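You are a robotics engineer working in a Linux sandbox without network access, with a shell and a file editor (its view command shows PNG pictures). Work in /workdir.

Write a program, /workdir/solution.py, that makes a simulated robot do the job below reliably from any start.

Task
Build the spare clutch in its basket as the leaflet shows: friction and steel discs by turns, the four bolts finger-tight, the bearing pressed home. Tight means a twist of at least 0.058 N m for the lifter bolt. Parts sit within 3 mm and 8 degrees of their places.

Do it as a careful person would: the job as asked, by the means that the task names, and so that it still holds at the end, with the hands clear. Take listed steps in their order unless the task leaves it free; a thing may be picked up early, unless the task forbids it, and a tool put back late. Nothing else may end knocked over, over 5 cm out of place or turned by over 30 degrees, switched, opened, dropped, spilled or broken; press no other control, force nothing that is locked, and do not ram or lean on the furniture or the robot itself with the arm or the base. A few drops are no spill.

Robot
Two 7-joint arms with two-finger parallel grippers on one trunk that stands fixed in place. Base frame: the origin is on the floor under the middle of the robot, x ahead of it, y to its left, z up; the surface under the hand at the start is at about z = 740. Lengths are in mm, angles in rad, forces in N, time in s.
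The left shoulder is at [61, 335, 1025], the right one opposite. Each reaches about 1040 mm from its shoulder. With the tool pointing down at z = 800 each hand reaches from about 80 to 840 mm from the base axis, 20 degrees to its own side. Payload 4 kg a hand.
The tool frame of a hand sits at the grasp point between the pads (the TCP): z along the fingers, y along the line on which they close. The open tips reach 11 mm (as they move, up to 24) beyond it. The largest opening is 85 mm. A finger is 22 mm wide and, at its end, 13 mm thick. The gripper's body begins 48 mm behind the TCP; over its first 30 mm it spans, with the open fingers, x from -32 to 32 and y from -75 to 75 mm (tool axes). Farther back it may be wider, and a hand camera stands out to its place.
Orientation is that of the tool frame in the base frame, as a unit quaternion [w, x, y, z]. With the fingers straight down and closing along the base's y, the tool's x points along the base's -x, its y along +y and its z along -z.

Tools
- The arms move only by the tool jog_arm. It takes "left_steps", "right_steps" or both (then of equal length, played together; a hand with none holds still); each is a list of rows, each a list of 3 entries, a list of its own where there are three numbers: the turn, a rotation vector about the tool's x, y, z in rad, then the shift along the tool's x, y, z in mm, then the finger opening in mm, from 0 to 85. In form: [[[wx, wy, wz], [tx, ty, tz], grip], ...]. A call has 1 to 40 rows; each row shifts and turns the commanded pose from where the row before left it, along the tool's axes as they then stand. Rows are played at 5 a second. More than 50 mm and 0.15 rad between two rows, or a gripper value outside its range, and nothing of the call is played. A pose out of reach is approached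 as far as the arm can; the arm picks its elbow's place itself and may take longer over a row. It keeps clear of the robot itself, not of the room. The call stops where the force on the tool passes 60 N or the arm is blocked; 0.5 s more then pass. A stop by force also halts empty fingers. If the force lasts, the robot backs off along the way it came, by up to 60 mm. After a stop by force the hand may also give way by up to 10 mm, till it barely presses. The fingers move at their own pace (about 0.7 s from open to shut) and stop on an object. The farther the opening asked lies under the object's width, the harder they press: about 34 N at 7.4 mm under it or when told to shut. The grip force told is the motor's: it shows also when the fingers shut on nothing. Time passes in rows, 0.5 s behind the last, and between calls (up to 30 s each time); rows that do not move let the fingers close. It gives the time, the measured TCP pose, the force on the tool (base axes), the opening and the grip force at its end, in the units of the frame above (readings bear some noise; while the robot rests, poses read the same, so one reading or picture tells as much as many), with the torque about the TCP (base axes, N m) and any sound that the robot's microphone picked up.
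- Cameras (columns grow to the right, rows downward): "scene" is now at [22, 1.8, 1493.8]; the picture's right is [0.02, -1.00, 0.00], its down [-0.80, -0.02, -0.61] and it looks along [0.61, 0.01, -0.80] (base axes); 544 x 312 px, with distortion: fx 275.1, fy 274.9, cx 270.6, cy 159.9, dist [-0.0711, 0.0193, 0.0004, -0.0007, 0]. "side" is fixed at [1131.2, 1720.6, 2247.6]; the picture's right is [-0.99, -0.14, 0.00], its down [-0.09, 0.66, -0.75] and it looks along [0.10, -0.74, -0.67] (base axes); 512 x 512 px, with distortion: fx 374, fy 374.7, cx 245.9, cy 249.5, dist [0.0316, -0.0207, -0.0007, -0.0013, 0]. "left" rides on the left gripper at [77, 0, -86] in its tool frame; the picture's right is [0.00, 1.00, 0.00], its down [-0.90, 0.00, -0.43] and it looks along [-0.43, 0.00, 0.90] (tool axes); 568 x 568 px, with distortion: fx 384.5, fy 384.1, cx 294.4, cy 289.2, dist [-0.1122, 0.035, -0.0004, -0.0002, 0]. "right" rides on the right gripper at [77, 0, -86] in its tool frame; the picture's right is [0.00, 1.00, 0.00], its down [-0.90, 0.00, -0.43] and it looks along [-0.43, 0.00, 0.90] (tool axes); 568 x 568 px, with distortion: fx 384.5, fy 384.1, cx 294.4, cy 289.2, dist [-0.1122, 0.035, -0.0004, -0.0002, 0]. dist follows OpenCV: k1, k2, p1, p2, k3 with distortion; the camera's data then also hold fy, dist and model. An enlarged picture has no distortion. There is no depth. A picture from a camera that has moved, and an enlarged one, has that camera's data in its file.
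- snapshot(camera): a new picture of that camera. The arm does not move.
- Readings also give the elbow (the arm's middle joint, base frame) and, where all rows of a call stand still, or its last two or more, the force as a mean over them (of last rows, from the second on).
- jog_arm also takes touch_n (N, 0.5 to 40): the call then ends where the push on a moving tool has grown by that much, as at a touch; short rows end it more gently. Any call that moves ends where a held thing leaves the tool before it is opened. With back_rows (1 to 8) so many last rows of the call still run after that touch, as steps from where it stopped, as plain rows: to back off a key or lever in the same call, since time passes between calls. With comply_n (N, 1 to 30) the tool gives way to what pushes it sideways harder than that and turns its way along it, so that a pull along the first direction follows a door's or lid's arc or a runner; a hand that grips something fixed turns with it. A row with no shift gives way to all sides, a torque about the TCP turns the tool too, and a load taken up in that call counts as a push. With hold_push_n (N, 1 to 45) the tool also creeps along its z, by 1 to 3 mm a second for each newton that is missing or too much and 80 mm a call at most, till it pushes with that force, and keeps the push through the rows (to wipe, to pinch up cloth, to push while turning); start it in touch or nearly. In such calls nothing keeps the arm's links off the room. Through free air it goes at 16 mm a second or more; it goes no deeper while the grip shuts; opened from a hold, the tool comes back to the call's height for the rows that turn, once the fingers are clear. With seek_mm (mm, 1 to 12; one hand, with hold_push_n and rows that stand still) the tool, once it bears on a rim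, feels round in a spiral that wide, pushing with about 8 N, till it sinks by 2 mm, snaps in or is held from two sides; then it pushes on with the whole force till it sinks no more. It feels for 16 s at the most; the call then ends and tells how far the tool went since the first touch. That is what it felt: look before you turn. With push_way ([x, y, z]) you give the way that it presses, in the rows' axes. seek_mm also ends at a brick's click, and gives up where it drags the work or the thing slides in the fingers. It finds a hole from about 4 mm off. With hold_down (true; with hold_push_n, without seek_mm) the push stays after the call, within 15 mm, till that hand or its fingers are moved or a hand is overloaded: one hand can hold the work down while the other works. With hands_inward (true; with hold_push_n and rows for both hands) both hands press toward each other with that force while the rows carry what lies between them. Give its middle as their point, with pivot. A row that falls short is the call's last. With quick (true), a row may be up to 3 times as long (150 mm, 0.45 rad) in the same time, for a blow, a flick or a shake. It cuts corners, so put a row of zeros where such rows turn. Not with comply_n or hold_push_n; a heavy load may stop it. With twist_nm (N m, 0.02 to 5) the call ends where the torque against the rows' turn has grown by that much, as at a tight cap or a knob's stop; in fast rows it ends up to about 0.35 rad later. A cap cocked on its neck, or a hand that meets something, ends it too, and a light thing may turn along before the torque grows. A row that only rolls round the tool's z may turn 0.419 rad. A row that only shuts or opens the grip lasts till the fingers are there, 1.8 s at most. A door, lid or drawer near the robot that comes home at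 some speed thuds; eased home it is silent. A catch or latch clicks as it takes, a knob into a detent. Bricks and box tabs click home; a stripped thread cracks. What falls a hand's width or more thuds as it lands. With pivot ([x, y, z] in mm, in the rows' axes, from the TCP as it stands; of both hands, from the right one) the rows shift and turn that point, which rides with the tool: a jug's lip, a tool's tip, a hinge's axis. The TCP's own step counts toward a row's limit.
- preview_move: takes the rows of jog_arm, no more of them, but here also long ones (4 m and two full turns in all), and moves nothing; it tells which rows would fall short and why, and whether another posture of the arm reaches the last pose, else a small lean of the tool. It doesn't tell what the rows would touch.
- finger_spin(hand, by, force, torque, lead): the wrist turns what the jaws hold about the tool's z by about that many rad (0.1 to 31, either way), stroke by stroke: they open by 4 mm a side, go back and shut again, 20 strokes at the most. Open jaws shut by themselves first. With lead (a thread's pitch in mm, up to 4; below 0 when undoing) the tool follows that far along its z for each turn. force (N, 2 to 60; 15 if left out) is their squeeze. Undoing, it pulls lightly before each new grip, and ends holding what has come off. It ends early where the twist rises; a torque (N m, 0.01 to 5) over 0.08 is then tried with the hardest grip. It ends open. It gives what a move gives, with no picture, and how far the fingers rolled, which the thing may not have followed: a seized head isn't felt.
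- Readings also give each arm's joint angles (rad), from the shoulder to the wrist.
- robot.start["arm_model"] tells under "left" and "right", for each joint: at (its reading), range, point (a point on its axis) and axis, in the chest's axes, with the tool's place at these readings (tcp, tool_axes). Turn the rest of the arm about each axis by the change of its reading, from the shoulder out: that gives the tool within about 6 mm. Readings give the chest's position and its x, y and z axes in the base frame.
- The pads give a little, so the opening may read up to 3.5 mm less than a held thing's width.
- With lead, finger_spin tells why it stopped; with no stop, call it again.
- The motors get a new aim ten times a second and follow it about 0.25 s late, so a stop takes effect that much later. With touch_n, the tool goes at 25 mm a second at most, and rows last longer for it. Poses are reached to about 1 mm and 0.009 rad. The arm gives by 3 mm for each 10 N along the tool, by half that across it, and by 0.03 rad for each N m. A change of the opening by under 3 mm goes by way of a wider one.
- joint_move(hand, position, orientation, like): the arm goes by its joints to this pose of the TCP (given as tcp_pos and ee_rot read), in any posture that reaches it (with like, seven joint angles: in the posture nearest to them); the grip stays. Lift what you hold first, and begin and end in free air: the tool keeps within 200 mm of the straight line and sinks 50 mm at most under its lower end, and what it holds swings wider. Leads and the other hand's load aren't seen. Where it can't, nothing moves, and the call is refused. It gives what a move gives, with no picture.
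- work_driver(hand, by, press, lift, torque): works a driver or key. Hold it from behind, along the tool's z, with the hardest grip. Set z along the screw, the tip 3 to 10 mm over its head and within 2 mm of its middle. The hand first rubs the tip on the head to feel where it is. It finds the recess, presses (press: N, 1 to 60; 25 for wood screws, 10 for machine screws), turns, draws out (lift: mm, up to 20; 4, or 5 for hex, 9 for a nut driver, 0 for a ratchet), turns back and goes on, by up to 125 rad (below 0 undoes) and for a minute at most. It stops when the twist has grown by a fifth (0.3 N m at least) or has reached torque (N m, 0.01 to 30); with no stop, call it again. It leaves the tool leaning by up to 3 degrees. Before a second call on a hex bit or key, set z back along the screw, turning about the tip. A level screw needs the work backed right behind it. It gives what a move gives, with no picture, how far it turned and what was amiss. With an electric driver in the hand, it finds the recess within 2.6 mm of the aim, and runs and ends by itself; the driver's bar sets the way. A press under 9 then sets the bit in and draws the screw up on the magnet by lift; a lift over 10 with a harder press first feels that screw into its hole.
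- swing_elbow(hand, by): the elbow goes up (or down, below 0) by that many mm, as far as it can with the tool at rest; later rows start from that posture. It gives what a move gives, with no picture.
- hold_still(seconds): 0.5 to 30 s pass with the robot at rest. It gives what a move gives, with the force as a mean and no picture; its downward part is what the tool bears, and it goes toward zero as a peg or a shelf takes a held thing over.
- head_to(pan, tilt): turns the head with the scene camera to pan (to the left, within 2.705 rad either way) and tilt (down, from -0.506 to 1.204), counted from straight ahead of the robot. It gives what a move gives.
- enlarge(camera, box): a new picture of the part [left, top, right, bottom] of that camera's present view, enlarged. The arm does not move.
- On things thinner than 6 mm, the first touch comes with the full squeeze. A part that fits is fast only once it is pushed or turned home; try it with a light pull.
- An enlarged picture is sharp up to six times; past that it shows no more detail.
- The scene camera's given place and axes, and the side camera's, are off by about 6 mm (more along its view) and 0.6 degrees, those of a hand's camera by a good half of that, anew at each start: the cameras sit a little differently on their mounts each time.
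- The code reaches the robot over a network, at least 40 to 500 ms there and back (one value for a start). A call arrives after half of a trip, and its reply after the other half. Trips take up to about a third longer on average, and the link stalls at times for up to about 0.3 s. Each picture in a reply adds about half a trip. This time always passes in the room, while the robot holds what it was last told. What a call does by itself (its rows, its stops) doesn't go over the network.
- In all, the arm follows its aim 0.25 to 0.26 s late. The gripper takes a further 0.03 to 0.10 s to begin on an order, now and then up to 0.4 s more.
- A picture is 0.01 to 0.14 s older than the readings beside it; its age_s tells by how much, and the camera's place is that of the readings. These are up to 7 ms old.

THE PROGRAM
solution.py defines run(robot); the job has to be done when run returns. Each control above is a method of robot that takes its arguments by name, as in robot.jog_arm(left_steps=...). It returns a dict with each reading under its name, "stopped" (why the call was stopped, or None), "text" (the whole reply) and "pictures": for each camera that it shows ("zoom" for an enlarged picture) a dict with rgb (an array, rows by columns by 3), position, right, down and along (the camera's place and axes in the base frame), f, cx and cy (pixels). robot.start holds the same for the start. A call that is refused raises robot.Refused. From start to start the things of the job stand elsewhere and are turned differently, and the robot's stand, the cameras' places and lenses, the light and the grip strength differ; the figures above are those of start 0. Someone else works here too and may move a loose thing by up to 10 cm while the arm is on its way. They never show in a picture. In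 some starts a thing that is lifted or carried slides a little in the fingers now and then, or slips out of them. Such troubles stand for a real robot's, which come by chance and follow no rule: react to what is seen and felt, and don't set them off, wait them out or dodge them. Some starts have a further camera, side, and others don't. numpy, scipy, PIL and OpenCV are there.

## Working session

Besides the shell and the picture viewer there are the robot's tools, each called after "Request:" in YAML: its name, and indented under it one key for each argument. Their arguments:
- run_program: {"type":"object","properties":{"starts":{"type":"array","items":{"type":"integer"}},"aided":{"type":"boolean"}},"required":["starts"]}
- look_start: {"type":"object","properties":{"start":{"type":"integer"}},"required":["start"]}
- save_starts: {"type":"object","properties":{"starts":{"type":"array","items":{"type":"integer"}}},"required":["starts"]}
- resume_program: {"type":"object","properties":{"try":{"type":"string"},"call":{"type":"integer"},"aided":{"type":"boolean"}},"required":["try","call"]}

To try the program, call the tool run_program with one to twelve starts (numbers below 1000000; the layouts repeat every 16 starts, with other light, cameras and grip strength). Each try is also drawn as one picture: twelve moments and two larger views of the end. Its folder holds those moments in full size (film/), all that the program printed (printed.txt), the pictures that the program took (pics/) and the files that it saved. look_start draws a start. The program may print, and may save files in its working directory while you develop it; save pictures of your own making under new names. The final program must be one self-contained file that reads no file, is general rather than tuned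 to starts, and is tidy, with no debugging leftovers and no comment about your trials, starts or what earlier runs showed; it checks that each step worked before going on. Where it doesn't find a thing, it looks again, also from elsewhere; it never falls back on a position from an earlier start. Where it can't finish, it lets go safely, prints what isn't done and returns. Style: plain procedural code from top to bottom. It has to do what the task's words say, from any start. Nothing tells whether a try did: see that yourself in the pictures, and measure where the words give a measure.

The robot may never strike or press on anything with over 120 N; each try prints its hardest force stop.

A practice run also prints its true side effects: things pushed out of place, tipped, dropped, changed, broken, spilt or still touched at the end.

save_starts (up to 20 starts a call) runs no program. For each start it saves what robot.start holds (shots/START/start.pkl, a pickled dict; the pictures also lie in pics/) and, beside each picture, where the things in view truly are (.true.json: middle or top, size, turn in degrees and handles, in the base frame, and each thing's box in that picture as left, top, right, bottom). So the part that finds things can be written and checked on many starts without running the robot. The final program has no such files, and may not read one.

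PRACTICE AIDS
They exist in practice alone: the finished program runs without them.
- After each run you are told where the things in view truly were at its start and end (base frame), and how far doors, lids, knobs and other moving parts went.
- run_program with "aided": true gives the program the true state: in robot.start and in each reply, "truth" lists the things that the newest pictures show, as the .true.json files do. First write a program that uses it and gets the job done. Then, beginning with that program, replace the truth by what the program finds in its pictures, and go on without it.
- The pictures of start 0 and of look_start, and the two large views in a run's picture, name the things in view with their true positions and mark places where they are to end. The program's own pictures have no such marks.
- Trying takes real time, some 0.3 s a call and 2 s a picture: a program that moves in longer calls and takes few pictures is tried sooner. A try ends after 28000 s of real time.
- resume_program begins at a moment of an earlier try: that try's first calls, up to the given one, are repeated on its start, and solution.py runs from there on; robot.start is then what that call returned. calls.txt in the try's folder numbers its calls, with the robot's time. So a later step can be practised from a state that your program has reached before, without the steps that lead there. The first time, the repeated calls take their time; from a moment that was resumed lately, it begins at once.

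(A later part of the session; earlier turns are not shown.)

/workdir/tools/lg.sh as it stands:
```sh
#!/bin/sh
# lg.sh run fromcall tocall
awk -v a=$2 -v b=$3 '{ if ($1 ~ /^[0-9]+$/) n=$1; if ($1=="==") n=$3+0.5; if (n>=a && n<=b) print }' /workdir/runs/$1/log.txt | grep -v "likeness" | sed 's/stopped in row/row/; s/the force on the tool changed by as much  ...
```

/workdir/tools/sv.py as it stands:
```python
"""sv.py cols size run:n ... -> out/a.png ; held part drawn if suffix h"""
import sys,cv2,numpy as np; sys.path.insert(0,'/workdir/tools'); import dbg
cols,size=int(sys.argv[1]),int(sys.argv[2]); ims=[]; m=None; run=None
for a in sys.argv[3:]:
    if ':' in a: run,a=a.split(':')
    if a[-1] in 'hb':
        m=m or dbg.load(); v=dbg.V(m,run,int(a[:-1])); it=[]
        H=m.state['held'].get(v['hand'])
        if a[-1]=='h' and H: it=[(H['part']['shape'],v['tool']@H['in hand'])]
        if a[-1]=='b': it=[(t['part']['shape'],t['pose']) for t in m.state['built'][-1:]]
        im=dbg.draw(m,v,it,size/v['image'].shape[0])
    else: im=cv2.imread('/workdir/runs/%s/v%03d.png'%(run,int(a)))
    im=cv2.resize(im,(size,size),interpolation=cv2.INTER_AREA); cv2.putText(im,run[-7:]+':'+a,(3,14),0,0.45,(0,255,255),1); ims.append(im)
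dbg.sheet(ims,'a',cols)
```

```bash
cd /workdir; tools/lg.sh 015_start0 34 114 200
```

```text
34 pic v016
notice -> LIF(785.1 -278.9 740.1 h49.9 l0.0)1.05 SPR(707.5 -407.6 740.2 h0.0 l0.0)1.08 BEA(691.7 -335.7 740.1 h-0.2 l0.0)1.13 BOL(640.2 -392.3 740.2 h27.1 l0.0)1.04 | 14
== call 34 t119 cpu36 install PLATE
35 127 jm r (487.2 -167.6 1036.4 h180.0 l0.3) w85.0/0 F[0 0 1] e[-0.3  0.4 -0.1]   
36 pic v017
notice -> PLA(484.5 -167.9 740.1 h73.4 l0.0)1.11 SPR(492.6 -268.1 740.1 h0.8 l0.0)1.01 SPR(434.7 -307.1 740.1 h-4.1 l0.0)1.09 BOL(582.0 -276.1 740.2 h10.6 l0.0)1.03 | 15
find -> PLATE (484.5 -167.9 740.1 h73.4 l0.0) T[[-0.6 -0.9] z[740.0, 780.0] y-17.0 t0]
choose_grip -> right w65 c0.0 (484.4 -167.9 779.5 h-151.6 l0.0)
37 134 jm r (484.2 -167.4 824.4 h-151.6 l0.1) w85.0/0 F[0 0 1] e[-0.3  0.5 -0.1]   
38 136 jog r (484.3 -167.4 824.6 h-151.6 l0.1) w78.3/0 F[0 0 0]   
39 pic v018
closer -> PLATE (484.8 -167.8 739.8 h73.5 l0.2) 0.76 T[[-0.2 -0.7] z[740.0, 780.0] y-17.0 t0]
choose_grip -> right w65 c0.0 (484.9 -167.7 779.3 h-151.5 l0.2)
40 139 jm r (485.1 -168.0 783.0 h-151.6 l0.1) w78.3/0 F[ 0 -1  0] e[ 0.2 -0.3 -0.3] DQ0.10   
41 141 jog r (485.2 -167.6 779.2 h-151.6 l0.1) w77.9/0 F[1 1 1]   
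42 142 jog r (485.5 -167.5 779.4 h-151.6 l0.0) w65.1/33 F[ 0  0 -1]   
pick -> right
43 144 jog r (485.0 -168.2 835.4 h-151.6 l0.1) w65.1/34 F[ 0  1 -2]   
44 147 jm r (535.3 19.5 873.7 h-135.0 l0.2) w65.1/34 F[ 1  1 -2] e[-0.  -0.1 -0.1]   
45 148 jm r (535.0 19.2 852.9 h-135.0 l0.2) w65.1/34 F[ 0  0 -2] e[-0.3 -0.4 -0.9]   
46 pic v019
check_hold (534.5 18.8 813.3 h90.0 l0.2)
check_hold -> (534.6 18.9 813.6 h90.2 l0.4) [ 0.4  0.  -0.3 -0.  -0.4 -0.2]0.71 [ 0.4  0.  -0.5  0.  -0.3 -0.2]0.71 T[[-0.2 -1.1] z[814.0, 854.0] y0.0 t0]
47 150 jm r (535.3 19.8 842.3 h-135.0 l0.5) w65.1/34 F[ 0  0 -2] e[ 0.3  0.4 -0.3]   
48 151 jm r (535.4 19.6 842.6 h-135.0 l0.5) w65.1/34 F[0 0 0] e[0.4 0.2 0. ]   
49 156 jog r (535.7 19.6 817.4 h-135.0 l0.3) w65.1/34 F[0 1 1]   
50 157 jog r (535.3 19.0 815.5 h-135.0 l0.3) w72.4/0 F[0 0 0]   
set_down -> (534.9 19.2 778.2 h90.1 l0.0)
51 159 jog r (535.4 21.3 865.9 h-135.0 l0.3) w72.4/0 F[0 0 0]   
52 pic v020
best_turn -> PLATE (535.5 18.9 777.4 h90.2 l0.3) 0.75 T[[ 0.6 -1.1] z[778.0, 818.0] y0.0 t0]
inspect -> (535.5 18.9 777.4 h90.2 l0.3) seat (534.9 19.2 778.2 h90.1 l0.0) in=True
== call 52 t159 cpu42 install FRICTION
53 163 jm r (329.7 -329.8 969.9 h-149.9 l0.3) w72.4/0 F[0 0 0] e[-0.3  0.2 -0.3]   
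54 166 jm l (603.9 292.3 1031.3 h-149.9 l19.7) w85.1/0 F[2 0 0] e[ 0.6  0.1 -0.2]   
55 pic v021
notice -> FRI(684.8 339.2 751.5 h10.3 l0.0)0.97 FRI(684.7 194.3 751.9 h28.0 l0.0)0.99 STE(508.6 387.6 747.2 h89.6 l8.4)1.13 | 15
find -> FRICTION (684.8 339.2 751.5 h10.3 l0.0) T[[-0.2 -0.8] z[752.0, 755.0] y-68.0 t0]
choose_grip -> left w15 c0.0 (693.8 290.2 774.5 h-169.7 l0.0)
56 172 jm l (693.3 290.2 819.6 h-169.7 l0.3) w85.1/0 F[0 0 0] e[-0.5  0.   0.1]   
57 174 jog l (693.3 290.5 819.9 h-169.7 l0.2) w26.6/0 F[0 0 1]   
58 pic v022
closer -> FRICTION (684.7 339.4 751.7 h22.0 l0.0) 0.71 T[[-0.3 -0.6] z[752.0, 755.0] y-68.0 t0]
choose_grip -> left w15 c4.1 (701.0 292.3 775.8 h-158.0 l6.0)
59 178 jm l (701.1 292.3 820.1 h-157.9 l6.1) w26.6/0 F[ 0  0 -1] e[0.1 0.  0.6] DQ0.17   
60 180 jm l (700.3 292.6 779.7 h-158.1 l6.1) w26.6/0 F[0 0 1] e[-0.7  0.3 -0.1]   
61 181 jog l (701.7 292.8 775.9 h-158.1 l6.1) w26.6/0 F[0 1 0]   
62 182 jm l (701.6 292.8 776.0 h-158.1 l6.1) w26.6/0 F[1 1 1] e[0.6 0.5 0.1]   
63 183 jm l (701.6 292.8 775.9 h-158.1 l6.1) w26.6/0 F[0 0 0] e[0.6 0.5 0. ]   
64 184 jm l (701.6 292.7 775.9 h-158.1 l6.1) w26.6/0 F[0 0 0] e[0.6 0.4 0. ]   
65 186 jog l (700.6 292.8 776.0 h-158.1 l6.1) w16.4/34 F[-2  0  0]   
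pick -> left
66 187 jog l (700.9 290.3 820.1 h-158.1 l6.1) w16.4/34 F[ 0  0 -1]   
67 190 jm l (532.5 -30.2 875.8 h-179.8 l6.1) w16.4/34 F[ 0  1 -1] e[0.2 0.4 0.2]   
68 191 jm l (532.3 -31.0 855.7 h-179.8 l6.1) w16.4/34 F[-1  1  0] e[ 0.  -0.4  0.1]   
69 pic v023
check_hold (534.8 18.9 831.5 h0.2 l0.2)
check_hold -> (534.0 18.5 831.5 h1.3 l0.2) [ 0.1  0.4  0.1  0.1  0.  -1. ]0.68 [ 0.4  0.5  0.4  0.4 -0.1 -1.5]0.68 T[[ 0.  -0.5] z[832.0, 835.0] y-88.0 t0]
70 193 jm l (532.0 -30.3 827.3 h179.2 l6.2) w16.4/33 F[0 1 0] e[-0.1 -0.1 -0.3]   
71 196 jog l (532.2 -30.6 814.4 h178.6 l6.2) w16.4/34 F[2 1 4]   
72 197 jog l (530.1 -30.8 857.0 h179.2 l6.1) w15.0/34 F[0 0 0]   
73 199 jm l (532.0 -29.9 855.1 h179.2 l6.2) w15.0/34 F[0 0 0] e[-0.1  0.3 -0.5]   
74 pic v024
check_hold (534.7 19.5 830.8 h0.2 l0.3)
TROUBLE in check_hold the friction disc has slipped
PRINT Trying again: the friction disc has slipped.
75 203 jm l (700.6 293.1 839.8 h-158.2 l5.9) w14.6/34 F[ 1 -1  0] e[ 0.   0.3 -0.2]   
76 204 jm l (700.8 292.6 819.8 h-158.3 l6.0) w14.6/34 F[0 0 0] e[ 0.2 -0.2 -0.2]   
77 208 jog l (699.0 293.3 778.9 h-158.3 l6.0) w0.0/28 F[1 0 2] STOP row 15: touch  
78 210 jog l (700.1 292.3 778.8 h-158.3 l5.8) w26.8/0 F[-1  0  1]   
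79 212 jog l (699.5 292.1 818.7 h-158.3 l6.0) w26.8/0 F[ 0 -1  0]   
80 214 jm l (593.6 170.2 1032.3 h-164.9 l20.0) w26.8/0 F[ 0 -1  0] e[-0.3  0.2  0.4]   
81 pic v025
notice -> FRI(684.8 194.2 751.8 h27.9 l0.0)1.06 FRI(672.2 317.0 751.6 h28.7 l0.0)0.86 FRI(684.7 49.8 751.8 h33.8 l0.0)0.94 | 16
find -> FRICTION (684.8 194.2 751.8 h27.9 l0.0) T[[-0.2 -0.8] z[752.0, 755.0] y-62.0 t0]
choose_grip -> left w15 c4.1 (672.6 145.9 775.9 h162.9 l6.0)
82 222 jm l (672.5 145.2 820.1 h162.9 l6.1) w26.8/0 F[1 0 1] e[-0.1 -0.7 -0.8]   
83 pic v026
closer -> FRICTION (685.0 194.2 751.8 h27.9 l0.1) 0.70 T[[ 0.  -0.8] z[752.0, 755.0] y-62.0 t0]
choose_grip -> left w15 c5.6 (675.2 145.1 775.5 h162.9 l12.0)
84 227 jm l (675.0 144.6 820.5 h162.9 l11.8) w26.8/0 F[0 1 0] e[-0.2 -0.5 -0.4] DQ0.28   
85 228 jm l (674.4 145.2 779.0 h163.0 l12.1) w26.8/0 F[0 0 0] e[-0.8  0.1 -0.5]   
86 230 jog l (674.5 145.3 775.5 h163.0 l11.9) w26.8/0 F[0 0 0]   
87 231 jm l (674.6 145.3 775.6 h163.0 l11.9) w26.8/0 F[0 0 0] e[-0.6  0.2  0.1]   
88 232 jog l (675.0 144.8 775.6 h162.9 l11.8) w14.9/34 F[0 0 1]   
pick -> left
89 234 jog l (676.2 145.5 820.0 h163.0 l11.9) w14.9/34 F[-1  0  0]   
90 237 jm l (539.9 -31.2 875.6 h-179.9 l12.0) w14.9/34 F[0 0 0] e[ 0.  -0.6  0.5]   
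91 238 jm l (540.0 -30.7 854.6 h-179.9 l12.0) w14.9/34 F[ 0 -1  1] e[ 0.1 -0.1 -0.5]   
92 pic v027
check_hold (535.0 19.0 830.6 h45.1 l0.1)
check_hold -> (534.7 19.3 831.3 h45.2 l0.3) [-0.3 -0.2 -0.3  0.4  0.1 -0.1]0.69 [-0.2 -0.  -0.9  0.1  0.  -0. ]0.71 T[[-0.3 -0.7] z[832.0, 835.0] y-45.0 t0]
93 240 jm l (539.8 -30.5 827.1 h180.0 l12.2) w14.9/34 F[0 0 0] e[-0.3  0.2  0.3]   
94 243 jog l (540.6 -30.9 815.1 h180.0 l12.2) w14.9/33 F[ 0 -1 -2]   
95 244 jog l (540.7 -30.9 815.4 h180.0 l12.2) w22.8/0 F[-1  0 -1]   
set_down -> (534.9 19.2 783.2 h45.1 l0.0)
96 246 jog l (540.3 -30.3 866.0 h180.0 l12.2) w22.8/0 F[-1  1  0]   
97 pic v028
best_turn -> FRICTION (535.3 18.5 782.7 h44.8 l0.2) 0.57 T[[ 0.3 -0.5] z[783.0, 786.0] y-45.0 t0]
inspect -> (535.3 18.5 782.7 h44.8 l0.2) seat (534.9 19.2 783.2 h45.1 l0.0) in=True
== call 97 t246 cpu57 install STEEL
98 249 jm l (509.7 176.4 1032.1 h165.2 l0.2) w22.8/0 F[ 0  0 -1] e[0.3 0.  0.2]   
99 pic v029
notice -> STE(506.1 177.3 752.4 h-1.2 l0.0)1.15 | 15
find -> STEEL (506.1 177.3 752.4 h-1.2 l0.0) T[[ 0.1 -0.7] z[752.0, 754.0] y-91.0 t0]
choose_grip -> left w11 c0.0 (519.2 222.2 775.0 h163.8 l0.0)
100 256 jm l (519.5 222.3 820.2 h163.6 l0.1) w22.8/0 F[-1  0  0] e[0.3 0.1 0.2]   
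101 pic v030
closer -> STEEL (506.3 177.4 751.9 h45.3 l0.2) 0.64 T[[ 0.3 -0.6] z[752.0, 754.0] y-91.0 t0]
choose_grip -> left w11 c0.0 (518.1 222.6 774.6 h165.3 l0.2)
102 259 jm l (518.1 223.1 778.7 h165.3 l0.3) w22.8/0 F[ 0 -1 -1] e[-0.   0.5  0.1] DQ0.11   
103 261 jog l (518.7 222.3 774.5 h165.3 l0.4) w22.8/0 F[0 2 0]   
104 262 jm l (518.5 222.2 774.2 h165.3 l0.4) w22.8/0 F[0 0 1] e[ 0.4 -0.4 -0.3]   
105 263 jog l (518.6 222.3 774.2 h165.3 l0.3) w9.4/34 F[0 0 0]   
pick -> left
106 265 jog l (517.8 223.0 818.3 h165.3 l0.4) w9.4/34 F[0 1 0]   
107 267 jm l (535.4 65.6 897.1 h-179.9 l0.2) w9.4/34 F[0 0 0] e[ 0.  -0.4 -0.4]   
108 269 jm l (535.3 66.1 852.8 h-179.9 l0.2) w9.4/34 F[0 0 0] e[-0.1  0.1  0.3]   
109 pic v031
check_hold (534.9 19.4 830.4 h60.1 l0.2)
check_hold -> (536.3 18.7 833.4 h60.9 l1.9) [-0.1  0.2 -0.1 -0.2 -0.   0.4]0.19 [ 1.   0.6 -3.3  0.9  0.  -0.7]0.51 [ 0.8  0.8 -4.4  1.7  0.2 -0.8]0.56 T[[0.3 0.6] z[830.0, 832.0] y-75.0 t0]
110 272 jm l (534.8 67.2 826.6 h179.3 l1.7) w9.4/34 F[0 1 0] e[ 0.2 -0.  -0.4]   
111 273 jog l (534.4 66.8 824.1 h179.2 l1.7) w9.4/34 F[ 1  1 -1]   
112 274 jog l (534.3 66.8 824.1 h179.2 l1.7) w18.7/0 F[0 0 0]   
set_down -> (534.9 19.2 786.2 h60.1 l0.0)
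113 276 jog l (534.5 66.8 873.6 h179.3 l1.7) w18.7/0 F[ 0  0 -1]   
114 pic v032
best_turn -> STEEL (533.9 19.8 785.1 h59.2 l0.3) 0.54 T[[-0.1 -1.2] z[786.0, 788.0] y-76.0 t0]
inspect -> (533.9 19.8 785.1 h59.2 l0.3) seat (534.9 19.2 786.2 h60.1 l0.0) in=True
```

View /workdir/runs/015_start0/film.png

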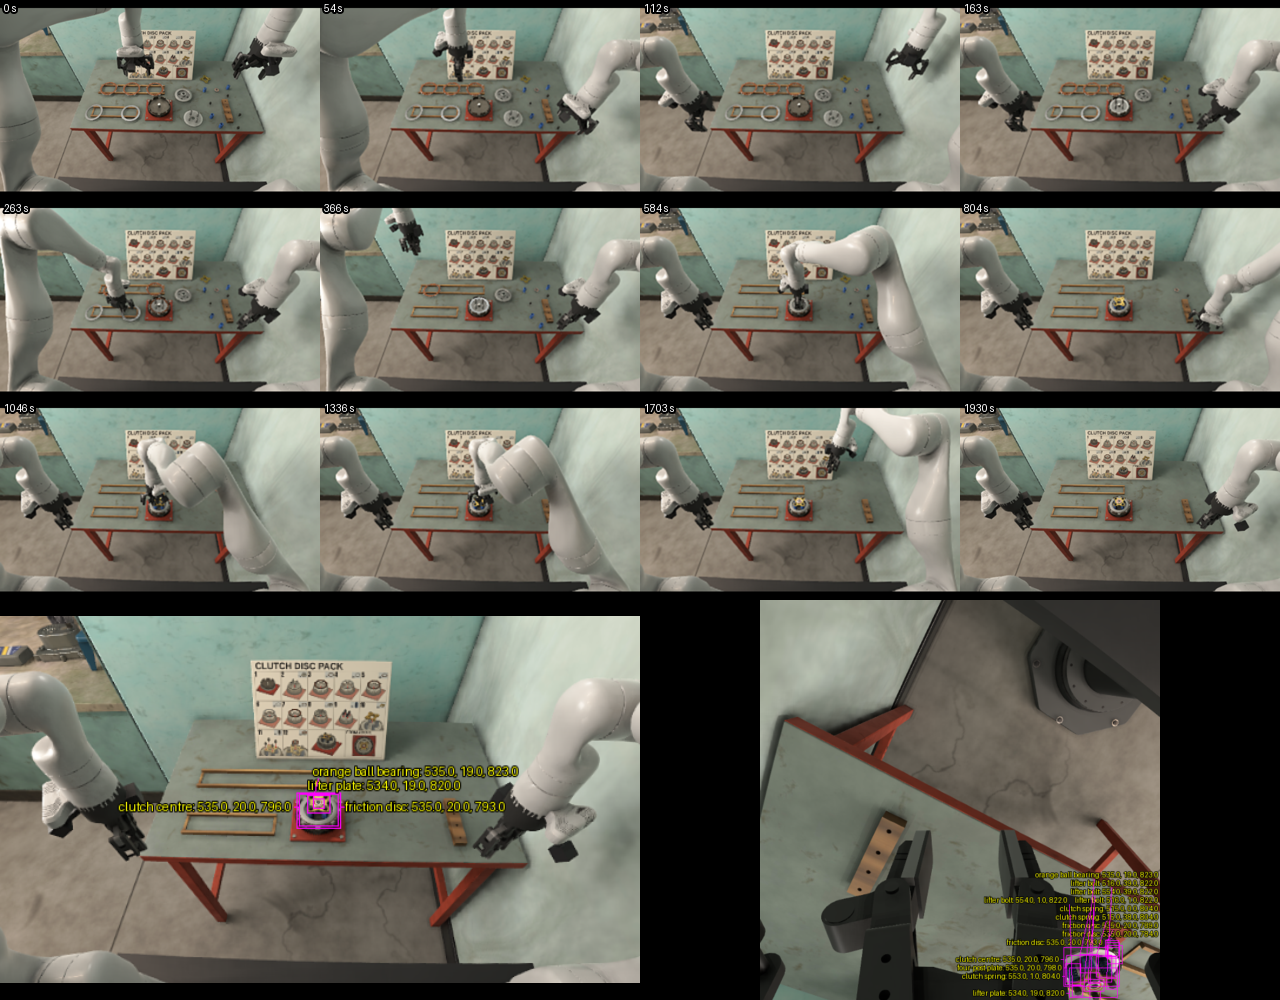

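```bash
cd /workdir; tools/lg.sh 015_start0 223 300 170
```

```text
223 pic v059
best_turn -> FRICTION (535.1 18.9 792.1 h45.2 l0.3) 0.66 T[[ 0.1 -1.1] z[792.0, 795.0] y-45.0 t0]
inspect -> (535.1 18.9 792.1 h45.2 l0.3) seat (534.9 19.2 792.2 h45.1 l0.0) in=True
== call 223 t508 cpu133 install CENTRE
224 512 jm l (329.2 370.6 970.4 h-60.1 l0.3) w23.1/0 F[ 1  0 -1] e[-0.8  0.6  0.2] DQ0.13   
225 517 jm r (639.5 -121.8 1028.0 h-29.9 l0.0) w72.4/0 F[1 0 0] e[-0.   0.1 -0. ]   
226 pic v060
notice -> CEN(642.0 -123.9 739.8 h21.3 l0.0)1.03 SPR(681.1 -255.7 740.1 h-2.8 l0.0)1.02 | 11
find -> CENTRE (642.0 -123.9 739.8 h21.3 l0.0) T[[-1.  -0.9] z[740.0, 764.0] y21.0 t0]
choose_grip -> right w26 c0.0 (642.0 -123.9 775.3 h-68.7 l0.0)
227 525 jm r (642.7 -124.3 820.2 h-68.9 l0.2) w72.4/0 F[0 0 0] e[ 0.7 -0.4 -0.2]   
228 527 jog r (642.6 -123.9 820.1 h-68.8 l0.2) w42.5/0 F[ 0  0 -1]   
229 pic v061
closer -> CENTRE (642.5 -123.8 739.5 h21.3 l0.0) 0.69 T[[-0.5 -0.8] z[740.0, 764.0] y21.0 t0]
choose_grip -> right w26 c0.0 (642.5 -123.8 775.1 h-68.7 l0.0)
230 532 jm r (642.9 -123.7 778.9 h-68.8 l0.0) w42.5/0 F[0 0 0] e[ 0.4  0.  -0.2]   
231 534 jog r (642.9 -123.5 775.3 h-68.8 l0.2) w42.5/0 F[ 0 -1  0]   
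232 535 jog r (643.0 -123.5 775.7 h-68.8 l0.2) w26.7/34 F[0 0 0]   
pick -> right
233 536 jog r (643.0 -124.1 835.9 h-68.8 l0.2) w26.7/33 F[-1  0 -2]   
234 540 jm r (535.3 19.3 897.4 h-89.8 l0.1) w26.7/34 F[ 1 -1 -1] e[-0.2  0.4  0. ]   
235 541 jm r (535.7 19.3 853.2 h-89.8 l0.2) w26.7/34 F[0 0 2] e[0.2 0.4 0.8]   
236 pic v062
check_hold (535.8 19.2 817.0 h0.2 l0.2)
check_hold -> (535.9 19.6 817.2 h0.4 l0.7) [ 0.1  0.2 -0.2  0.1  0.7 -0.3]0.67 [ 0.2  0.2 -0.3  0.3  0.8 -0.2]0.67 T[[-0.1 -0.6] z[817.0, 843.0] y0.0 t1]
237 543 jm r (534.9 19.2 856.9 h-89.8 l0.5) w26.7/34 F[ 0  1 -2] e[-0.4  0.2 -0.3]   
238 544 jm r (535.2 19.2 857.1 h-89.8 l0.6) w26.7/34 F[-1  0 -1] e[-0.1  0.2 -0.1]   
239 546 jog r (535.7 18.9 853.2 h-89.8 l0.6) w26.7/34 F[0 0 0] STOP row 6: touch  
240 547 jog r (535.3 19.1 857.9 h-89.8 l0.6) w26.7/34 F[ 0  0 -2]   
241 548 jm r (535.5 19.2 853.1 h-89.8 l0.5) w26.7/33 F[ 0 -1  1] e[0.2 0.2 0.9]   
242 pic v063
check_hold (535.6 19.2 817.1 h0.4 l0.2)
check_hold -> (535.3 19.2 817.2 h0.5 l0.9) [-0.1 -0.3 -0.1  0.1  0.7 -0.1]0.65 [-0.1 -0.3 -0.1  0.3  1.2  0. ]0.67 T[[ 0.3 -0.9] z[816.0, 843.0] y0.0 t1]
243 550 jm r (536.3 19.8 856.8 h-90.2 l1.4) w26.7/34 F[ 0  1 -1] e[ 0.7  0.4 -0.3]   
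244 551 jm r (536.3 19.3 857.3 h-90.2 l1.4) w26.7/34 F[ 0  0 -2] e[ 0.7 -0.1  0.2]   
245 552 jm r (536.2 19.3 857.3 h-90.2 l1.4) w26.7/34 F[ 0  0 -2] e[ 0.6 -0.1  0.2]   
246 554 jog r (536.1 19.3 853.5 h-90.2 l1.2) w26.7/34 F[1 0 0] STOP row 6: touch  
247 555 jog r (536.0 19.3 857.3 h-90.1 l1.1) w26.7/34 F[ 0  0 -1]   
248 556 jm r (535.8 19.1 853.2 h-90.2 l1.2) w26.7/34 F[0 0 0] e[ 0.2 -0.3  1.1]   
249 pic v064
check_hold (535.8 18.7 817.3 h0.2 l0.2)
check_hold -> (535.9 18.9 817.1 h0.3 l1.0) [-0.   0.2  0.2  0.1  0.8 -0.1]0.64 [-0.1  0.2  0.3  0.3  1.4 -0. ]0.66 T[[-0.1 -0.3] z[816.0, 843.0] y0.0 t2]
250 559 jm r (536.4 19.9 856.4 h-90.2 l2.0) w26.7/33 F[ 0  0 -2] e[ 0.1  0.2 -0.9]   
251 560 jm r (536.7 19.8 857.2 h-90.2 l2.0) w26.7/34 F[ 0  0 -1] e[ 0.4  0.1 -0.1]   
252 562 jog r (536.0 19.9 853.1 h-90.2 l2.0) w26.7/34 F[-1  0  1] STOP row 7: touch  
253 563 jog r (535.6 19.6 857.3 h-90.2 l2.0) w26.7/34 F[ 1  1 -1]   
254 564 jm r (535.9 19.5 853.2 h-90.2 l2.0) w26.7/33 F[-1 -1  1] e[ 0.5 -0.2  0.9]   
255 pic v065
check_hold (535.9 18.8 817.1 h0.3 l0.3)
check_hold -> (535.9 19.5 817.0 h0.2 l1.0) [0.4 0.  0.1 0.  0.8 0.1]0.67 [ 0.4  0.   0.1 -0.   0.9  0.1]0.67 T[[-0.  -0.8] z[817.0, 843.0] y0.0 t1]
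256 566 jm r (535.6 20.8 856.5 h-90.1 l3.1) w26.7/34 F[ 0  1 -1] e[ 0.2  0.3 -0.9]   
257 567 jm r (535.6 20.6 857.5 h-90.1 l3.1) w26.7/34 F[ 1  0 -1] e[0.2 0.1 0.1]   
258 572 jog r (535.6 20.5 831.7 h-90.1 l3.1) w26.7/34 F[-1  0 -2] STOP row 20: touch  
259 573 jog r (536.3 20.1 857.2 h-90.2 l3.0) w26.7/34 F[ 1  0 -1]   
260 574 jm r (535.4 19.9 852.3 h-90.2 l2.9) w26.7/34 F[ 0  1 -1] e[ 0.   0.3 -0.1]   
261 pic v066
check_hold (535.6 19.3 816.1 h0.2 l0.1)
check_hold -> (535.7 19.0 816.2 h0.2 l0.0) [-0.3  0.2 -0.1  0.1 -0.1  0. ]0.67 [-0.3  0.2 -0.1  0.1 -0.1  0. ]0.67 T[[-0.3 -1. ] z[817.0, 841.0] y0.0 t0]
262 576 jm r (534.5 19.7 856.9 h-90.1 l3.0) w26.7/34 F[ 0  1 -1] e[ 0.2 -0.1 -0.5]   
263 583 jog r (535.0 20.8 819.9 h-90.1 l3.0) w26.7/34 F[0 0 0] STOP row 27: touch  
264 584 jog r (534.7 20.7 820.0 h-90.1 l3.0) w34.4/0 F[0 0 0]   
set_down -> (535.5 18.9 784.2 h0.2 l0.0)
265 586 jog r (534.4 19.7 869.9 h-90.1 l2.9) w34.4/0 F[ 1 -1  0]   
266 pic v067
best_turn -> CENTRE (535.0 19.7 784.1 h0.2 l0.1) 0.62 T[[ 0.  -0.3] z[784.0, 808.0] y0.0 t0]
inspect -> (535.0 19.7 784.1 h0.2 l0.1) seat (535.5 18.9 784.2 h0.2 l0.0) in=True
== call 266 t586 cpu143 install SPRING
267 590 jm r (492.1 -293.5 906.3 h-90.0 l0.1) w34.4/0 F[-1  1  0] e[ 0.3 -0.   0.2]   
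268 pic v068
notice -> SPR(492.3 -267.8 740.1 h0.6 l0.0)0.89 SPR(434.2 -306.9 740.1 h-3.3 l0.0)1.01 BOL(581.4 -275.4 740.2 h8.8 l0.0)0.95 | 10
find -> SPRING (492.3 -267.8 740.1 h0.6 l0.0) T[[0.3 0.2] z[740.0, 772.0] y-57.0 t0]
choose_grip -> right w18 c0.0 (492.2 -267.8 786.1 h-74.4 l0.0)
269 594 jm r (492.2 -267.8 830.8 h-74.4 l0.2) w34.4/0 F[ 0 -1  0] e[-0.1 -0.  -0.3]   
270 595 jog r (492.3 -268.0 831.2 h-74.5 l0.2) w32.1/0 F[0 0 0]   
271 pic v069
closer -> SPRING (492.3 -268.0 739.0 h3.7 l0.1) 0.65 T[[0.3 0. ] z[740.0, 772.0] y-57.0 t0]
choose_grip -> right w18 c0.0 (492.3 -267.9 784.9 h-71.3 l0.1)
272 598 jm r (492.4 -267.6 788.8 h-71.3 l0.3) w32.1/0 F[0 0 0] e[ 0.1  0.3 -0.1]   
273 600 jog r (492.3 -267.9 785.1 h-71.4 l0.4) w32.1/0 F[0 0 0]   
274 601 jog r (492.5 -267.6 784.7 h-71.4 l0.4) w17.3/34 F[0 0 0]   
pick -> right
275 603 jog r (492.4 -268.6 844.9 h-71.4 l0.4) w17.3/34 F[0 1 0]   
276 606 jm r (554.0 39.4 877.0 h0.2 l0.1) w17.3/34 F[0 0 0] e[ 0.2  0.5 -0.4]   
277 pic v070
check_hold (554.2 39.5 831.3 h75.2 l0.1)
check_hold -> (555.5 39.7 831.2 h75.3 l2.1) [-0.3 -0.   0.1 -0.5 -2.1 -0.1]0.70 [-0.8 -0.1 -0.9 -0.8  0.  -0.7]0.62 T[[-0.1 -0.5] z[833.0, 865.0] y15.0 t1]
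refine -> CORE (534.8 19.7 784.1 h-0.8 l0.0) from (535.0 19.7 784.2 h0.2 l0.0) 0.60 T[[-0.2 -0.3] z[784.0, 808.0] y0.0 t0]
278 608 jm r (554.6 38.5 866.7 h-1.1 l2.1) w17.3/33 F[1 0 0] e[ 0.2 -0.2 -0.3]   
279 614 jog r (555.2 38.5 833.3 h-1.0 l2.1) w17.3/34 F[ 0 -1  0] STOP row 24: touch  
280 616 jog r (556.2 37.7 833.2 h-1.0 l2.1) w24.4/0 F[ 0 -1  0]   
set_down -> (554.2 38.5 787.7 h74.2 l0.0)
281 617 jog r (556.2 38.6 882.6 h-1.0 l2.1) w24.4/0 F[0 0 0]   
282 pic v071
best_turn -> SPRING (554.6 38.2 786.2 h75.0 l1.5) 0.86 T[[ 0.2 -0.7] z[788.0, 820.0] y13.0 t0]
inspect -> (554.6 38.2 786.2 h75.0 l1.5) seat (554.2 38.5 787.7 h74.2 l0.0) in=True
== call 282 t617 cpu147 install SPRING
283 621 jm r (705.4 -262.5 905.9 h-14.9 l0.2) w24.4/0 F[ 0 -1  0] e[ 0.2 -0.4 -0.1]   
284 pic v072
notice -> LIF(784.9 -278.7 740.1 h49.7 l0.0)0.88 SPR(681.3 -256.7 740.1 h1.3 l0.0)0.93 BEA(691.7 -335.5 740.1 h-1.9 l0.0)1.00 | 9
find -> SPRING (681.3 -256.7 740.1 h1.3 l0.0) T[[-0.7 -0.7] z[740.0, 772.0] y116.0 t0]
choose_grip -> right w18 c0.0 (681.3 -256.7 786.0 h-13.7 l0.0)
285 624 jm r (681.2 -256.6 831.1 h-13.9 l0.2) w24.4/0 F[-1  0  0] e[-0.1  0.1  0. ]   
286 626 jog r (681.5 -256.7 831.5 h-13.6 l0.2) w32.4/0 F[1 0 1]   
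287 pic v073
closer -> SPRING (681.8 -257.0 740.3 h-2.5 l0.1) 0.62 T[[-0.2 -1. ] z[740.0, 772.0] y116.0 t0]
choose_grip -> right w18 c0.0 (681.8 -256.9 786.2 h-17.5 l0.1)
288 630 jm r (681.8 -257.0 790.3 h-17.2 l0.2) w32.4/0 F[0 0 0] e[ 0.  -0.1  0. ]   
289 631 jog r (681.6 -257.2 786.1 h-17.2 l0.2) w32.4/0 F[0 0 0]   
290 633 jog r (681.8 -257.3 786.6 h-17.2 l0.2) w17.4/34 F[0 0 1]   
pick -> right
291 635 jog r (681.7 -257.3 842.2 h-17.2 l0.1) w17.4/34 F[1 0 0]   
292 637 jm r (516.2 38.9 881.7 h-15.9 l0.0) w17.4/34 F[ 0 -1  0] e[ 0.  -0.1 -0.3]   
293 pic v074
check_hold (516.1 38.9 835.4 h-0.9 l0.0)
check_hold -> (517.4 37.7 833.1 h-1.0 l2.1) [-0.3 -0.4 -0.1  0.6 -0.2  0. ]0.57 [-0.9 -0.2  2.3  1.2 -1.7  0.1]0.76 T[[ 1.1 -0.8] z[835.0, 868.0] y118.0 t1]
refine -> CORE (534.8 19.6 784.2 h1.4 l0.0) from (534.8 19.7 784.2 h-0.8 l0.0) 0.63 T[[-0.1 -0.4] z[784.0, 808.0] y0.0 t0]
294 639 jm r (514.8 37.3 869.7 h-13.8 l2.3) w17.4/33 F[0 1 1] e[-0.3 -0.7 -0.2]   
295 640 jm r (515.1 37.4 870.0 h-13.7 l2.1) w17.4/34 F[0 0 0] e[-0.  -0.6  0.1]   
296 641 jm r (515.1 37.4 869.9 h-13.7 l2.1) w17.4/33 F[0 0 0] e[-0.  -0.6  0. ]   
297 647 jog r (516.1 38.3 835.0 h-13.7 l1.9) w17.4/34 F[ 2 -2  3]   
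298 648 jog r (514.5 38.1 833.9 h-13.7 l1.9) w24.3/0 F[0 0 1]   
set_down -> (515.3 38.2 787.7 h1.4 l0.0)
299 650 jog r (514.3 38.5 883.7 h-13.7 l2.0) w24.3/0 F[0 0 0]   
300 pic v075
best_turn -> SPRING (515.6 38.6 786.2 h1.3 l1.6) 0.78 T[[ 0.2 -1.2] z[788.0, 820.0] y120.0 t0]
inspect -> (515.6 38.6 786.2 h1.3 l1.6) seat (515.3 38.2 787.7 h1.4 l0.0) in=True
```

```bash
cd /workdir; tools/lg.sh 015_start0 334 392 170; tools/lg.sh 015_start0 437 449 220;  tools/lg.sh 015_start0 485 510 170
```

```text
334 pic v083
best_turn -> SPRING (555.2 0.9 786.5 h77.5 l0.9) 0.82 T[[-0.1 -0.2] z[788.0, 820.0] y-173.0 t0]
inspect -> (555.2 0.9 786.5 h77.5 l0.9) seat (554.3 1.3 787.7 h77.6 l0.0) in=True
== call 334 t720 cpu165 install LIFTER
335 724 jm r (752.8 -269.5 974.0 h-14.9 l10.0) w24.6/0 F[1 0 1] e[-0.1  0.6  1.1]   
336 pic v084
notice -> LIF(785.1 -279.0 740.0 h49.8 l0.0)1.00 BEA(691.8 -335.8 740.0 h-0.4 l0.0)0.98 | 6
find -> LIFTER (785.1 -279.0 740.0 h49.8 l0.0) T[[-0.9 -1. ] z[740.0, 749.0] y-130.0 t0]
choose_grip -> right w51 c1.5 (783.4 -277.6 763.4 h-40.2 l6.0)
337 730 jm r (783.4 -277.6 820.7 h-40.1 l5.9) w24.6/0 F[0 0 0] e[-0.1 -0.   0.3]   
338 732 jog r (783.4 -277.5 820.8 h-40.1 l5.9) w66.5/0 F[0 0 0]   
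339 pic v085
closer -> LIFTER (785.7 -278.7 739.1 h49.9 l0.0) 0.79 T[[-0.3 -0.7] z[740.0, 749.0] y-130.0 t0]
choose_grip -> right w51 c1.5 (784.1 -277.4 762.5 h-40.1 l6.0)
340 736 jm r (784.0 -277.2 766.2 h-40.1 l5.9) w66.5/0 F[0 0 0] e[-0.1  0.1 -0.3] DQ0.10   
341 738 jog r (783.5 -278.5 763.1 h-40.1 l5.9) w66.5/0 F[0 0 0]   
342 739 jm r (783.8 -277.1 763.2 h-40.1 l6.0) w66.5/0 F[-1  0  0] e[-0.3  0.2  0.1]   
343 741 jog r (783.9 -277.2 763.5 h-40.1 l6.0) w51.6/33 F[0 0 0]   
pick -> right
344 743 jog r (783.2 -277.0 823.3 h-40.1 l5.9) w51.6/33 F[ 0  0 -1]   
345 746 jm r (531.8 19.1 858.4 h2.6 l6.0) w51.6/34 F[0 0 0] e[-0.2 -0.3 -0.2]   
346 pic v086
check_hold (534.2 19.1 834.0 h92.6 l0.1)
check_hold -> (533.2 18.9 833.9 h92.6 l0.3) [ 1.1 -0.2 -0.  -0.1 -0.3  0. ]0.80 [ 1.2 -0.2 -0.2 -0.1 -0.2  0. ]0.80 T[[ 0.1 -1.1] z[835.0, 844.0] y-87.0 t0]
347 748 jm r (533.3 19.4 847.2 h2.5 l6.0) w51.6/33 F[0 1 0] e[ 0.1 -0.3 -0.5]   
348 751 jog r (533.4 19.8 839.5 h2.5 l6.0) w51.6/33 F[1 0 0] STOP row 8: touch  
349 752 jog r (533.4 19.8 839.5 h2.5 l6.0) w60.2/0 F[ 0  0 -1]   
set_down -> (534.4 19.5 814.2 h92.6 l0.0)
350 754 jog r (533.2 19.6 889.4 h2.5 l6.0) w60.2/0 F[0 0 0]   
351 pic v087
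best_turn -> LIFTER (534.4 19.7 815.0 h92.6 l0.1) 0.81 T[[-0.6 -0.3] z[816.0, 824.0] y-87.0 t0]
inspect -> (534.4 19.7 815.0 h92.6 l0.1) seat (534.4 19.5 814.2 h92.6 l0.0) in=True
== call 351 t754 cpu171 install BOLT
352 757 jm r (606.8 -282.4 893.8 h-14.8 l0.1) w60.2/0 F[ 0 -1  1] e[-0.2 -0.2  0.3]   
353 pic v088
notice -> BOL(581.6 -276.0 740.2 h4.3 l0.0)1.07 BOL(640.0 -391.2 740.2 h28.1 l0.0)0.96 | 5
find -> BOLT (581.6 -276.0 740.2 h4.3 l0.0) T[[-0.4 -1. ] z[740.0, 761.0] y125.0 t0]
choose_grip -> right w10 c0.0 (581.6 -276.0 778.0 h-55.7 l0.0)
354 763 jm r (581.2 -276.5 823.0 h-55.5 l0.2) w60.2/0 F[ 1  0 -1] e[-0.4 -0.5  0. ]   
355 764 jog r (581.3 -276.6 823.3 h-55.9 l0.1) w24.5/0 F[ 1  0 -1]   
356 pic v089
closer -> BOLT (582.1 -275.9 739.9 h7.4 l0.0) 0.77 T[[ 0.1 -0.9] z[740.0, 761.0] y125.0 t0]
choose_grip -> right w10 c0.0 (582.1 -275.9 777.7 h-52.6 l0.0)
357 768 jm r (582.1 -276.1 781.7 h-52.6 l0.3) w24.5/0 F[0 1 0] e[ 0.  -0.3 -0. ]   
358 769 jog r (582.0 -276.1 778.2 h-52.6 l0.2) w24.5/0 F[0 1 0]   
359 771 jog r (582.1 -276.1 778.5 h-52.6 l0.2) w10.2/33 F[-1 -1  0]   
pick -> right
360 773 jog r (581.8 -275.1 837.5 h-52.7 l0.2) w10.2/34 F[0 0 0]   
361 776 jm r (514.0 37.9 879.1 h-27.3 l0.2) w10.2/34 F[0 0 0] e[-0.7  0.1  0.3]   
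362 pic v090
check_hold (513.7 38.1 840.5 h32.7 l0.2)
check_hold -> (514.8 37.5 839.0 h31.7 l1.1) [-0.1  0.  -0.  -0.  -0.4  0. ]0.68 [-0.9 -0.2  1.5 -0.7 -0.8  1. ]0.74 T[[ 0.6 -1.5] z[841.0, 862.0] y153.0 t1]
refine -> LIFTER (534.8 19.7 814.4 h92.8 l0.0) from (534.4 19.7 814.2 h92.6 l0.0) 0.87 T[[-0.2 -0.3] z[816.0, 824.0] y-87.0 t0]
363 777 jm r (514.7 37.7 866.3 h-26.2 l1.0) w10.2/34 F[0 0 1] e[-0.  -0.7  0. ]   
364 778 jm r (514.5 37.8 866.5 h-26.2 l1.0) w10.2/34 F[0 0 0] e[-0.2 -0.6  0.2]   
365 780 jm r (514.5 37.8 866.4 h-26.2 l1.0) w10.2/33 F[1 1 0] e[-0.2 -0.6  0.1]   
366 781 jm r (514.5 37.8 866.4 h-26.3 l1.0) w10.2/34 F[0 1 0] e[-0.2 -0.6  0.1]   
367 783 jog r (515.5 37.9 855.8 h-26.3 l1.0) w10.2/34 F[ 1 -1  4]   
368 785 jog r (515.5 37.9 855.8 h-26.2 l1.0) w18.0/0 F[ 0 -1  0]   
set_down -> (514.9 37.8 816.2 h32.8 l0.0)
369 787 jog r (513.5 38.3 904.1 h-26.2 l1.0) w18.0/0 F[-1  0  0]   
370 pic v091
best_turn -> BOLT (515.7 37.4 816.1 h33.3 l1.8) 0.78 T[[ 0.5 -1.4] z[817.0, 839.0] y154.0 t0]
inspect -> (515.7 37.4 816.1 h33.3 l1.8) seat (514.9 37.8 816.2 h32.8 l0.0) in=True
== call 370 t787 cpu176 install BOLT
371 792 jm r (446.3 -411.8 894.4 h-30.3 l0.2) w18.0/0 F[ 1  0 -1] e[-0.3 -0.6  0.9]   
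372 pic v092
notice -> BOL(423.7 -398.2 740.2 h32.2 l0.0)1.06 | 4
find -> BOLT (423.7 -398.2 740.2 h32.2 l0.0) T[[-0.3 -1.2] z[740.0, 761.0] y94.0 t0]
choose_grip -> right w10 c0.0 (423.7 -398.2 777.9 h-27.8 l0.0)
373 796 jm r (423.7 -398.1 822.9 h-27.7 l0.2) w18.0/0 F[-1 -1  0] e[ 0.   0.1 -0.1]   
374 797 jog r (423.8 -398.1 823.0 h-27.7 l0.2) w24.0/0 F[0 0 0]   
375 pic v093
closer -> BOLT (423.7 -398.1 739.9 h36.3 l0.0) 0.75 T[[-0.3 -1.1] z[740.0, 761.0] y94.0 t0]
choose_grip -> right w10 c0.0 (423.7 -398.1 777.7 h-23.7 l0.0)
376 802 jm r (423.7 -398.4 781.6 h-23.7 l0.1) w24.0/0 F[0 1 0] e[ 0.  -0.3 -0.2] DQ0.14   
377 803 jog r (423.5 -398.4 777.7 h-23.7 l0.2) w24.0/0 F[ 0 -1  0]   
378 804 jog r (423.4 -398.4 777.7 h-23.7 l0.2) w9.9/34 F[0 0 0]   
pick -> right
379 806 jog r (422.9 -397.8 834.9 h-23.7 l0.2) w9.9/34 F[-1  0  0]   
380 810 jm r (515.9 0.1 889.9 h-27.1 l0.1) w9.9/34 F[0 0 0] e[-0.7  0.4 -0.1]   
381 pic v094
check_hold (516.1 0.0 852.1 h32.9 l0.1)
check_hold -> (517.3 -1.3 849.4 h33.0 l0.5) [-0.1 -0.3 -0.   0.3 -0.1  0.1]0.53 [-1.6 -0.6  2.8  0.1 -0.4 -0.1]0.66 T[[ 1.3 -1.2] z[852.0, 874.0] y93.0 t1]
refine -> LIFTER (534.2 19.4 814.4 h93.1 l0.0) from (534.8 19.7 814.2 h92.8 l0.0) 0.80 T[[ 0.2 -0.6] z[816.0, 824.0] y-87.0 t0]
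382 812 jm r (515.2 0.9 867.0 h-27.1 l0.3) w9.9/33 F[1 0 0] e[0.1 0.5 0.2]   
383 813 jm r (515.2 0.6 867.1 h-27.2 l0.3) w9.9/34 F[-1  0 -1] e[0.1 0.2 0.3]   
384 815 jog r (515.3 0.7 862.2 h-27.1 l0.3) w9.9/33 F[0 0 0] STOP row 8: touch  
385 817 jog r (515.5 -0.6 894.0 h-27.1 l0.3) w9.9/34 F[2 0 0]   
386 818 jm r (515.3 0.4 893.4 h-27.1 l0.3) w9.9/33 F[-1  0 -1] e[ 0.2 -0.   0.6]   
387 pic v095
check_hold (516.5 -0.8 852.9 h33.0 l0.1)
check_hold -> (516.3 -0.1 852.6 h33.1 l0.3) [ 0.5  0.4  0.3 -0.2  0.1 -0.1]0.69 [-0.4  0.3  1.7 -0.5  0.6 -1.9]0.72 T[[ 1.2 -1.2] z[855.0, 877.0] y93.0 t1]
refine -> LIFTER (534.4 19.7 814.5 h93.1 l0.0) from (534.2 19.4 814.2 h93.1 l0.0) 0.80 T[[ 0.4 -0.4] z[816.0, 824.0] y-87.0 t0]
388 820 jm r (515.8 0.2 867.3 h-27.1 l0.3) w9.9/34 F[0 0 0] e[ 0.2 -0.   0.3]   
389 823 jog r (515.9 -0.3 855.1 h-27.2 l0.3) w9.9/33 F[1 0 0]   
390 824 jog r (515.0 0.3 854.8 h-27.1 l0.3) w18.1/0 F[0 0 0]   
set_down -> (516.4 -0.5 816.2 h33.1 l0.0)
391 826 jog r (516.1 0.9 904.9 h-27.2 l0.3) w18.1/0 F[0 0 0]   
392 pic v096
best_turn -> BOLT (515.9 -0.2 816.3 h33.0 l1.1) 0.78 T[[ 0.7 -1.1] z[817.0, 839.0] y93.0 t0]
inspect -> (515.9 -0.2 816.3 h33.0 l1.1) seat (516.4 -0.5 816.2 h33.1 l0.0) in=True
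437 pic v106
best_turn -> BOLT (553.6 38.4 816.0 h30.3 l1.5) 0.79 T[[ 0.4 -1.4] z[816.0, 838.0] y149.0 t0]
inspect -> (553.6 38.4 816.0 h30.3 l1.5) seat (553.6 38.7 816.2 h30.3 l0.0) in=True
== call 437 t904 cpu195 tighten 
choose_grip -> right w10 c0.0 (516.3 38.1 854.0 h-29.2 l0.0)
438 907 jm r (516.4 38.0 900.3 h-29.1 l0.2) w18.0/0 F[-1  0  0] e[ 0.1 -0.1  1.3]   
439 908 jog r (516.5 38.1 898.7 h-29.1 l0.2) w23.8/0 F[-1  0 -1]   
440 pic v107
refine -> LIFTER (534.8 19.5 814.4 h90.8 l0.0) from (534.6 19.5 814.2 h90.3 l0.0) 0.69 T[[-0.2 -0.5] z[816.0, 824.0] y-89.0 t0]
best_turn -> BOLT (515.4 38.1 816.1 h36.5 l0.9) 0.79 T[[ 0.5 -1. ] z[817.0, 839.0] y154.0 t0]
choose_grip -> right w10 c0.0 (515.4 38.3 854.0 h-23.5 l0.0)
441 911 jm r (515.0 38.1 884.2 h-23.4 l0.3) w23.8/0 F[0 0 0] e[-0.4 -0.2  0.2]   
442 912 jm r (515.4 38.7 858.4 h-23.5 l0.2) w23.8/0 F[ 1 -1 -1] e[-0.   0.4  0.4]   
443 913 jog r (515.4 38.7 854.3 h-23.5 l0.2) w23.8/0 F[0 1 0]   
444 977 finger_spin r (516.8 38.7 852.1 h26.2 l0.6) w15.9/0 F[0 0 0]   rolled 17.977/6 M[-0.01, 0.02, 0.01]
445 1046 finger_spin r (516.0 38.7 850.5 h36.4 l0.7) w15.9/0 F[0 0 1]   rolled 15.533/6 M[0.02, 0.01, 0.0]
446 1074 finger_spin r (515.9 38.6 850.4 h149.7 l0.8) w15.9/0 F[1 0 1] STOP the twist at the wrist rose to the torque asked for  rolled 1.833/3 M[-0.01, 0.01, -0.01]
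447 1075 jog r (515.9 38.6 850.4 h149.7 l0.8) w19.8/0 F[0 0 0]   
448 1077 jog r (515.8 38.5 900.7 h149.7 l0.8) w19.8/0 F[1 0 0]   
449 pic v108
refine -> LIFTER (534.3 18.7 814.3 h90.2 l0.0) from (534.8 19.5 814.2 h90.8 l0.0) 0.65 T[[-0.7 -1.3] z[815.0, 824.0] y-90.0 t1]
best_turn -> BOLT (515.4 38.2 811.1 h28.8 l0.1) 0.68 T[[-0.6 -0.8] z[812.0, 833.0] y-90.0 t0]
485 pic v114
refine -> LIFTER (534.2 17.9 814.3 h90.6 l0.0) from (534.0 18.2 814.2 h90.0 l0.0) 0.59 T[[ 0.2 -1.1] z[815.0, 824.0] y-90.0 t0]
best_turn -> BOLT (553.1 37.6 810.7 h45.3 l0.1) 0.59 T[[-0.9 -1.4] z[812.0, 833.0] y-73.0 t0]
== call 485 t1593 cpu200 true_up 
== call 485 t1593 cpu200 install BEARING
486 1597 jm r (685.8 -314.3 909.0 h105.0 l0.3) w19.8/0 F[1 0 0] e[0.3 0.3 0.5]   
487 pic v115
notice -> BEA(692.0 -336.1 740.0 h0.7 l0.0)1.05 | 1
find -> BEARING (692.0 -336.1 740.0 h0.7 l0.0) 
choose_grip -> right w27 c14.6 (688.0 -343.2 767.1 h60.7 l36.0)
488 1606 jm r (687.1 -342.3 819.3 h60.5 l35.9) w19.8/0 F[ 0  0 -1] e[-0.9  0.9 -0.8]   
489 1607 jog r (687.2 -341.8 820.0 h60.6 l35.9) w42.2/0 F[1 0 0]   
490 pic v116
closer -> BEARING (691.9 -335.7 738.8 h1.9 l0.1) 0.77 
choose_grip -> right w27 c14.6 (688.1 -342.9 765.9 h61.9 l35.9)
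491 1614 jm r (688.6 -341.2 771.7 h62.2 l36.1) w42.2/0 F[ 0  0 -1] e[0.5 1.6 1.8]   
492 1615 jm r (688.4 -341.3 771.3 h62.2 l36.1) w42.2/0 F[0 0 0] e[0.3 1.5 1.4]   
493 1616 jm r (688.4 -341.3 771.3 h62.2 l36.1) w42.2/0 F[0 0 0] e[0.3 1.5 1.4]   
494 1617 jm r (688.4 -341.3 771.3 h62.2 l36.1) w42.2/0 F[1 0 0] e[0.3 1.5 1.4]   
495 1618 jm r (688.4 -341.3 771.3 h62.2 l36.1) w42.2/0 F[-1  0  0] e[0.3 1.5 1.4]   
496 1619 jm r (688.4 -341.3 771.3 h62.2 l36.1) w42.2/0 F[ 0  0 -1] e[0.3 1.5 1.4]   
497 1620 jm r (688.4 -341.3 771.3 h62.2 l36.1) w42.2/0 F[ 0  0 -1] e[0.3 1.5 1.4]   
498 1622 jog r (689.2 -341.6 766.6 h62.0 l36.0) w42.2/0 F[0 0 0]   
499 1623 jm r (688.7 -341.4 766.5 h62.0 l36.0) w42.2/0 F[0 0 0] e[ 0.6  1.4 -0.1]   
500 1624 jm r (688.4 -341.5 766.2 h62.0 l36.0) w42.2/0 F[0 0 0] e[ 0.3  1.3 -0.4]   
501 1625 jm r (688.4 -341.5 766.2 h62.0 l36.0) w42.2/0 F[0 0 0] e[ 0.3  1.3 -0.4]   
502 1626 jm r (688.4 -341.5 766.2 h62.0 l36.0) w42.2/0 F[0 0 1] e[ 0.3  1.3 -0.4]   
503 1627 jm r (688.4 -341.5 766.2 h62.0 l36.0) w42.2/0 F[ 0 -1  0] e[ 0.3  1.3 -0.4]   
504 1628 jm r (688.4 -341.5 766.2 h62.0 l36.0) w42.2/0 F[-1  1  0] e[ 0.3  1.3 -0.4]   
505 1629 jm r (688.4 -341.5 766.2 h62.0 l36.0) w42.2/0 F[0 0 0] e[ 0.3  1.3 -0.4]   
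506 1630 jog r (687.6 -341.0 766.3 h62.2 l36.1) w27.3/34 F[0 0 1]   
pick -> right
507 1632 jog r (688.4 -339.5 826.6 h62.1 l35.9) w27.3/34 F[ 0  0 -1]   
508 1635 jm r (533.6 11.1 877.0 h90.7 l36.2) w27.3/34 F[1 1 0] e[-0.7 -0.   0.3]   
509 pic v117
check_hold (533.5 17.9 849.5 h30.7 l0.2)
check_hold -> (533.7 18.1 849.5 h30.9 l0.4) [-0.1 -0.1  0.2  0.1  0.4 -0.4]0.86 [-0.5 -0.1  0.8  0.   0.3 -0.6]0.87 
refine -> LIFTER (534.4 17.6 814.1 h90.5 l0.0) from (534.2 17.9 814.2 h90.6 l0.0) 0.65 T[[ 0.4 -1.4] z[815.0, 824.0] y-90.0 t0]
510 1637 jm r (534.7 10.5 854.9 h89.9 l36.7) w27.3/34 F[0 0 0] e[ 0.3 -0.   0.2]   
```

```bash
cd /workdir; python tools/sv.py 2 600 015_start0:30 31h 32 41h
```

```text
(no output)
```

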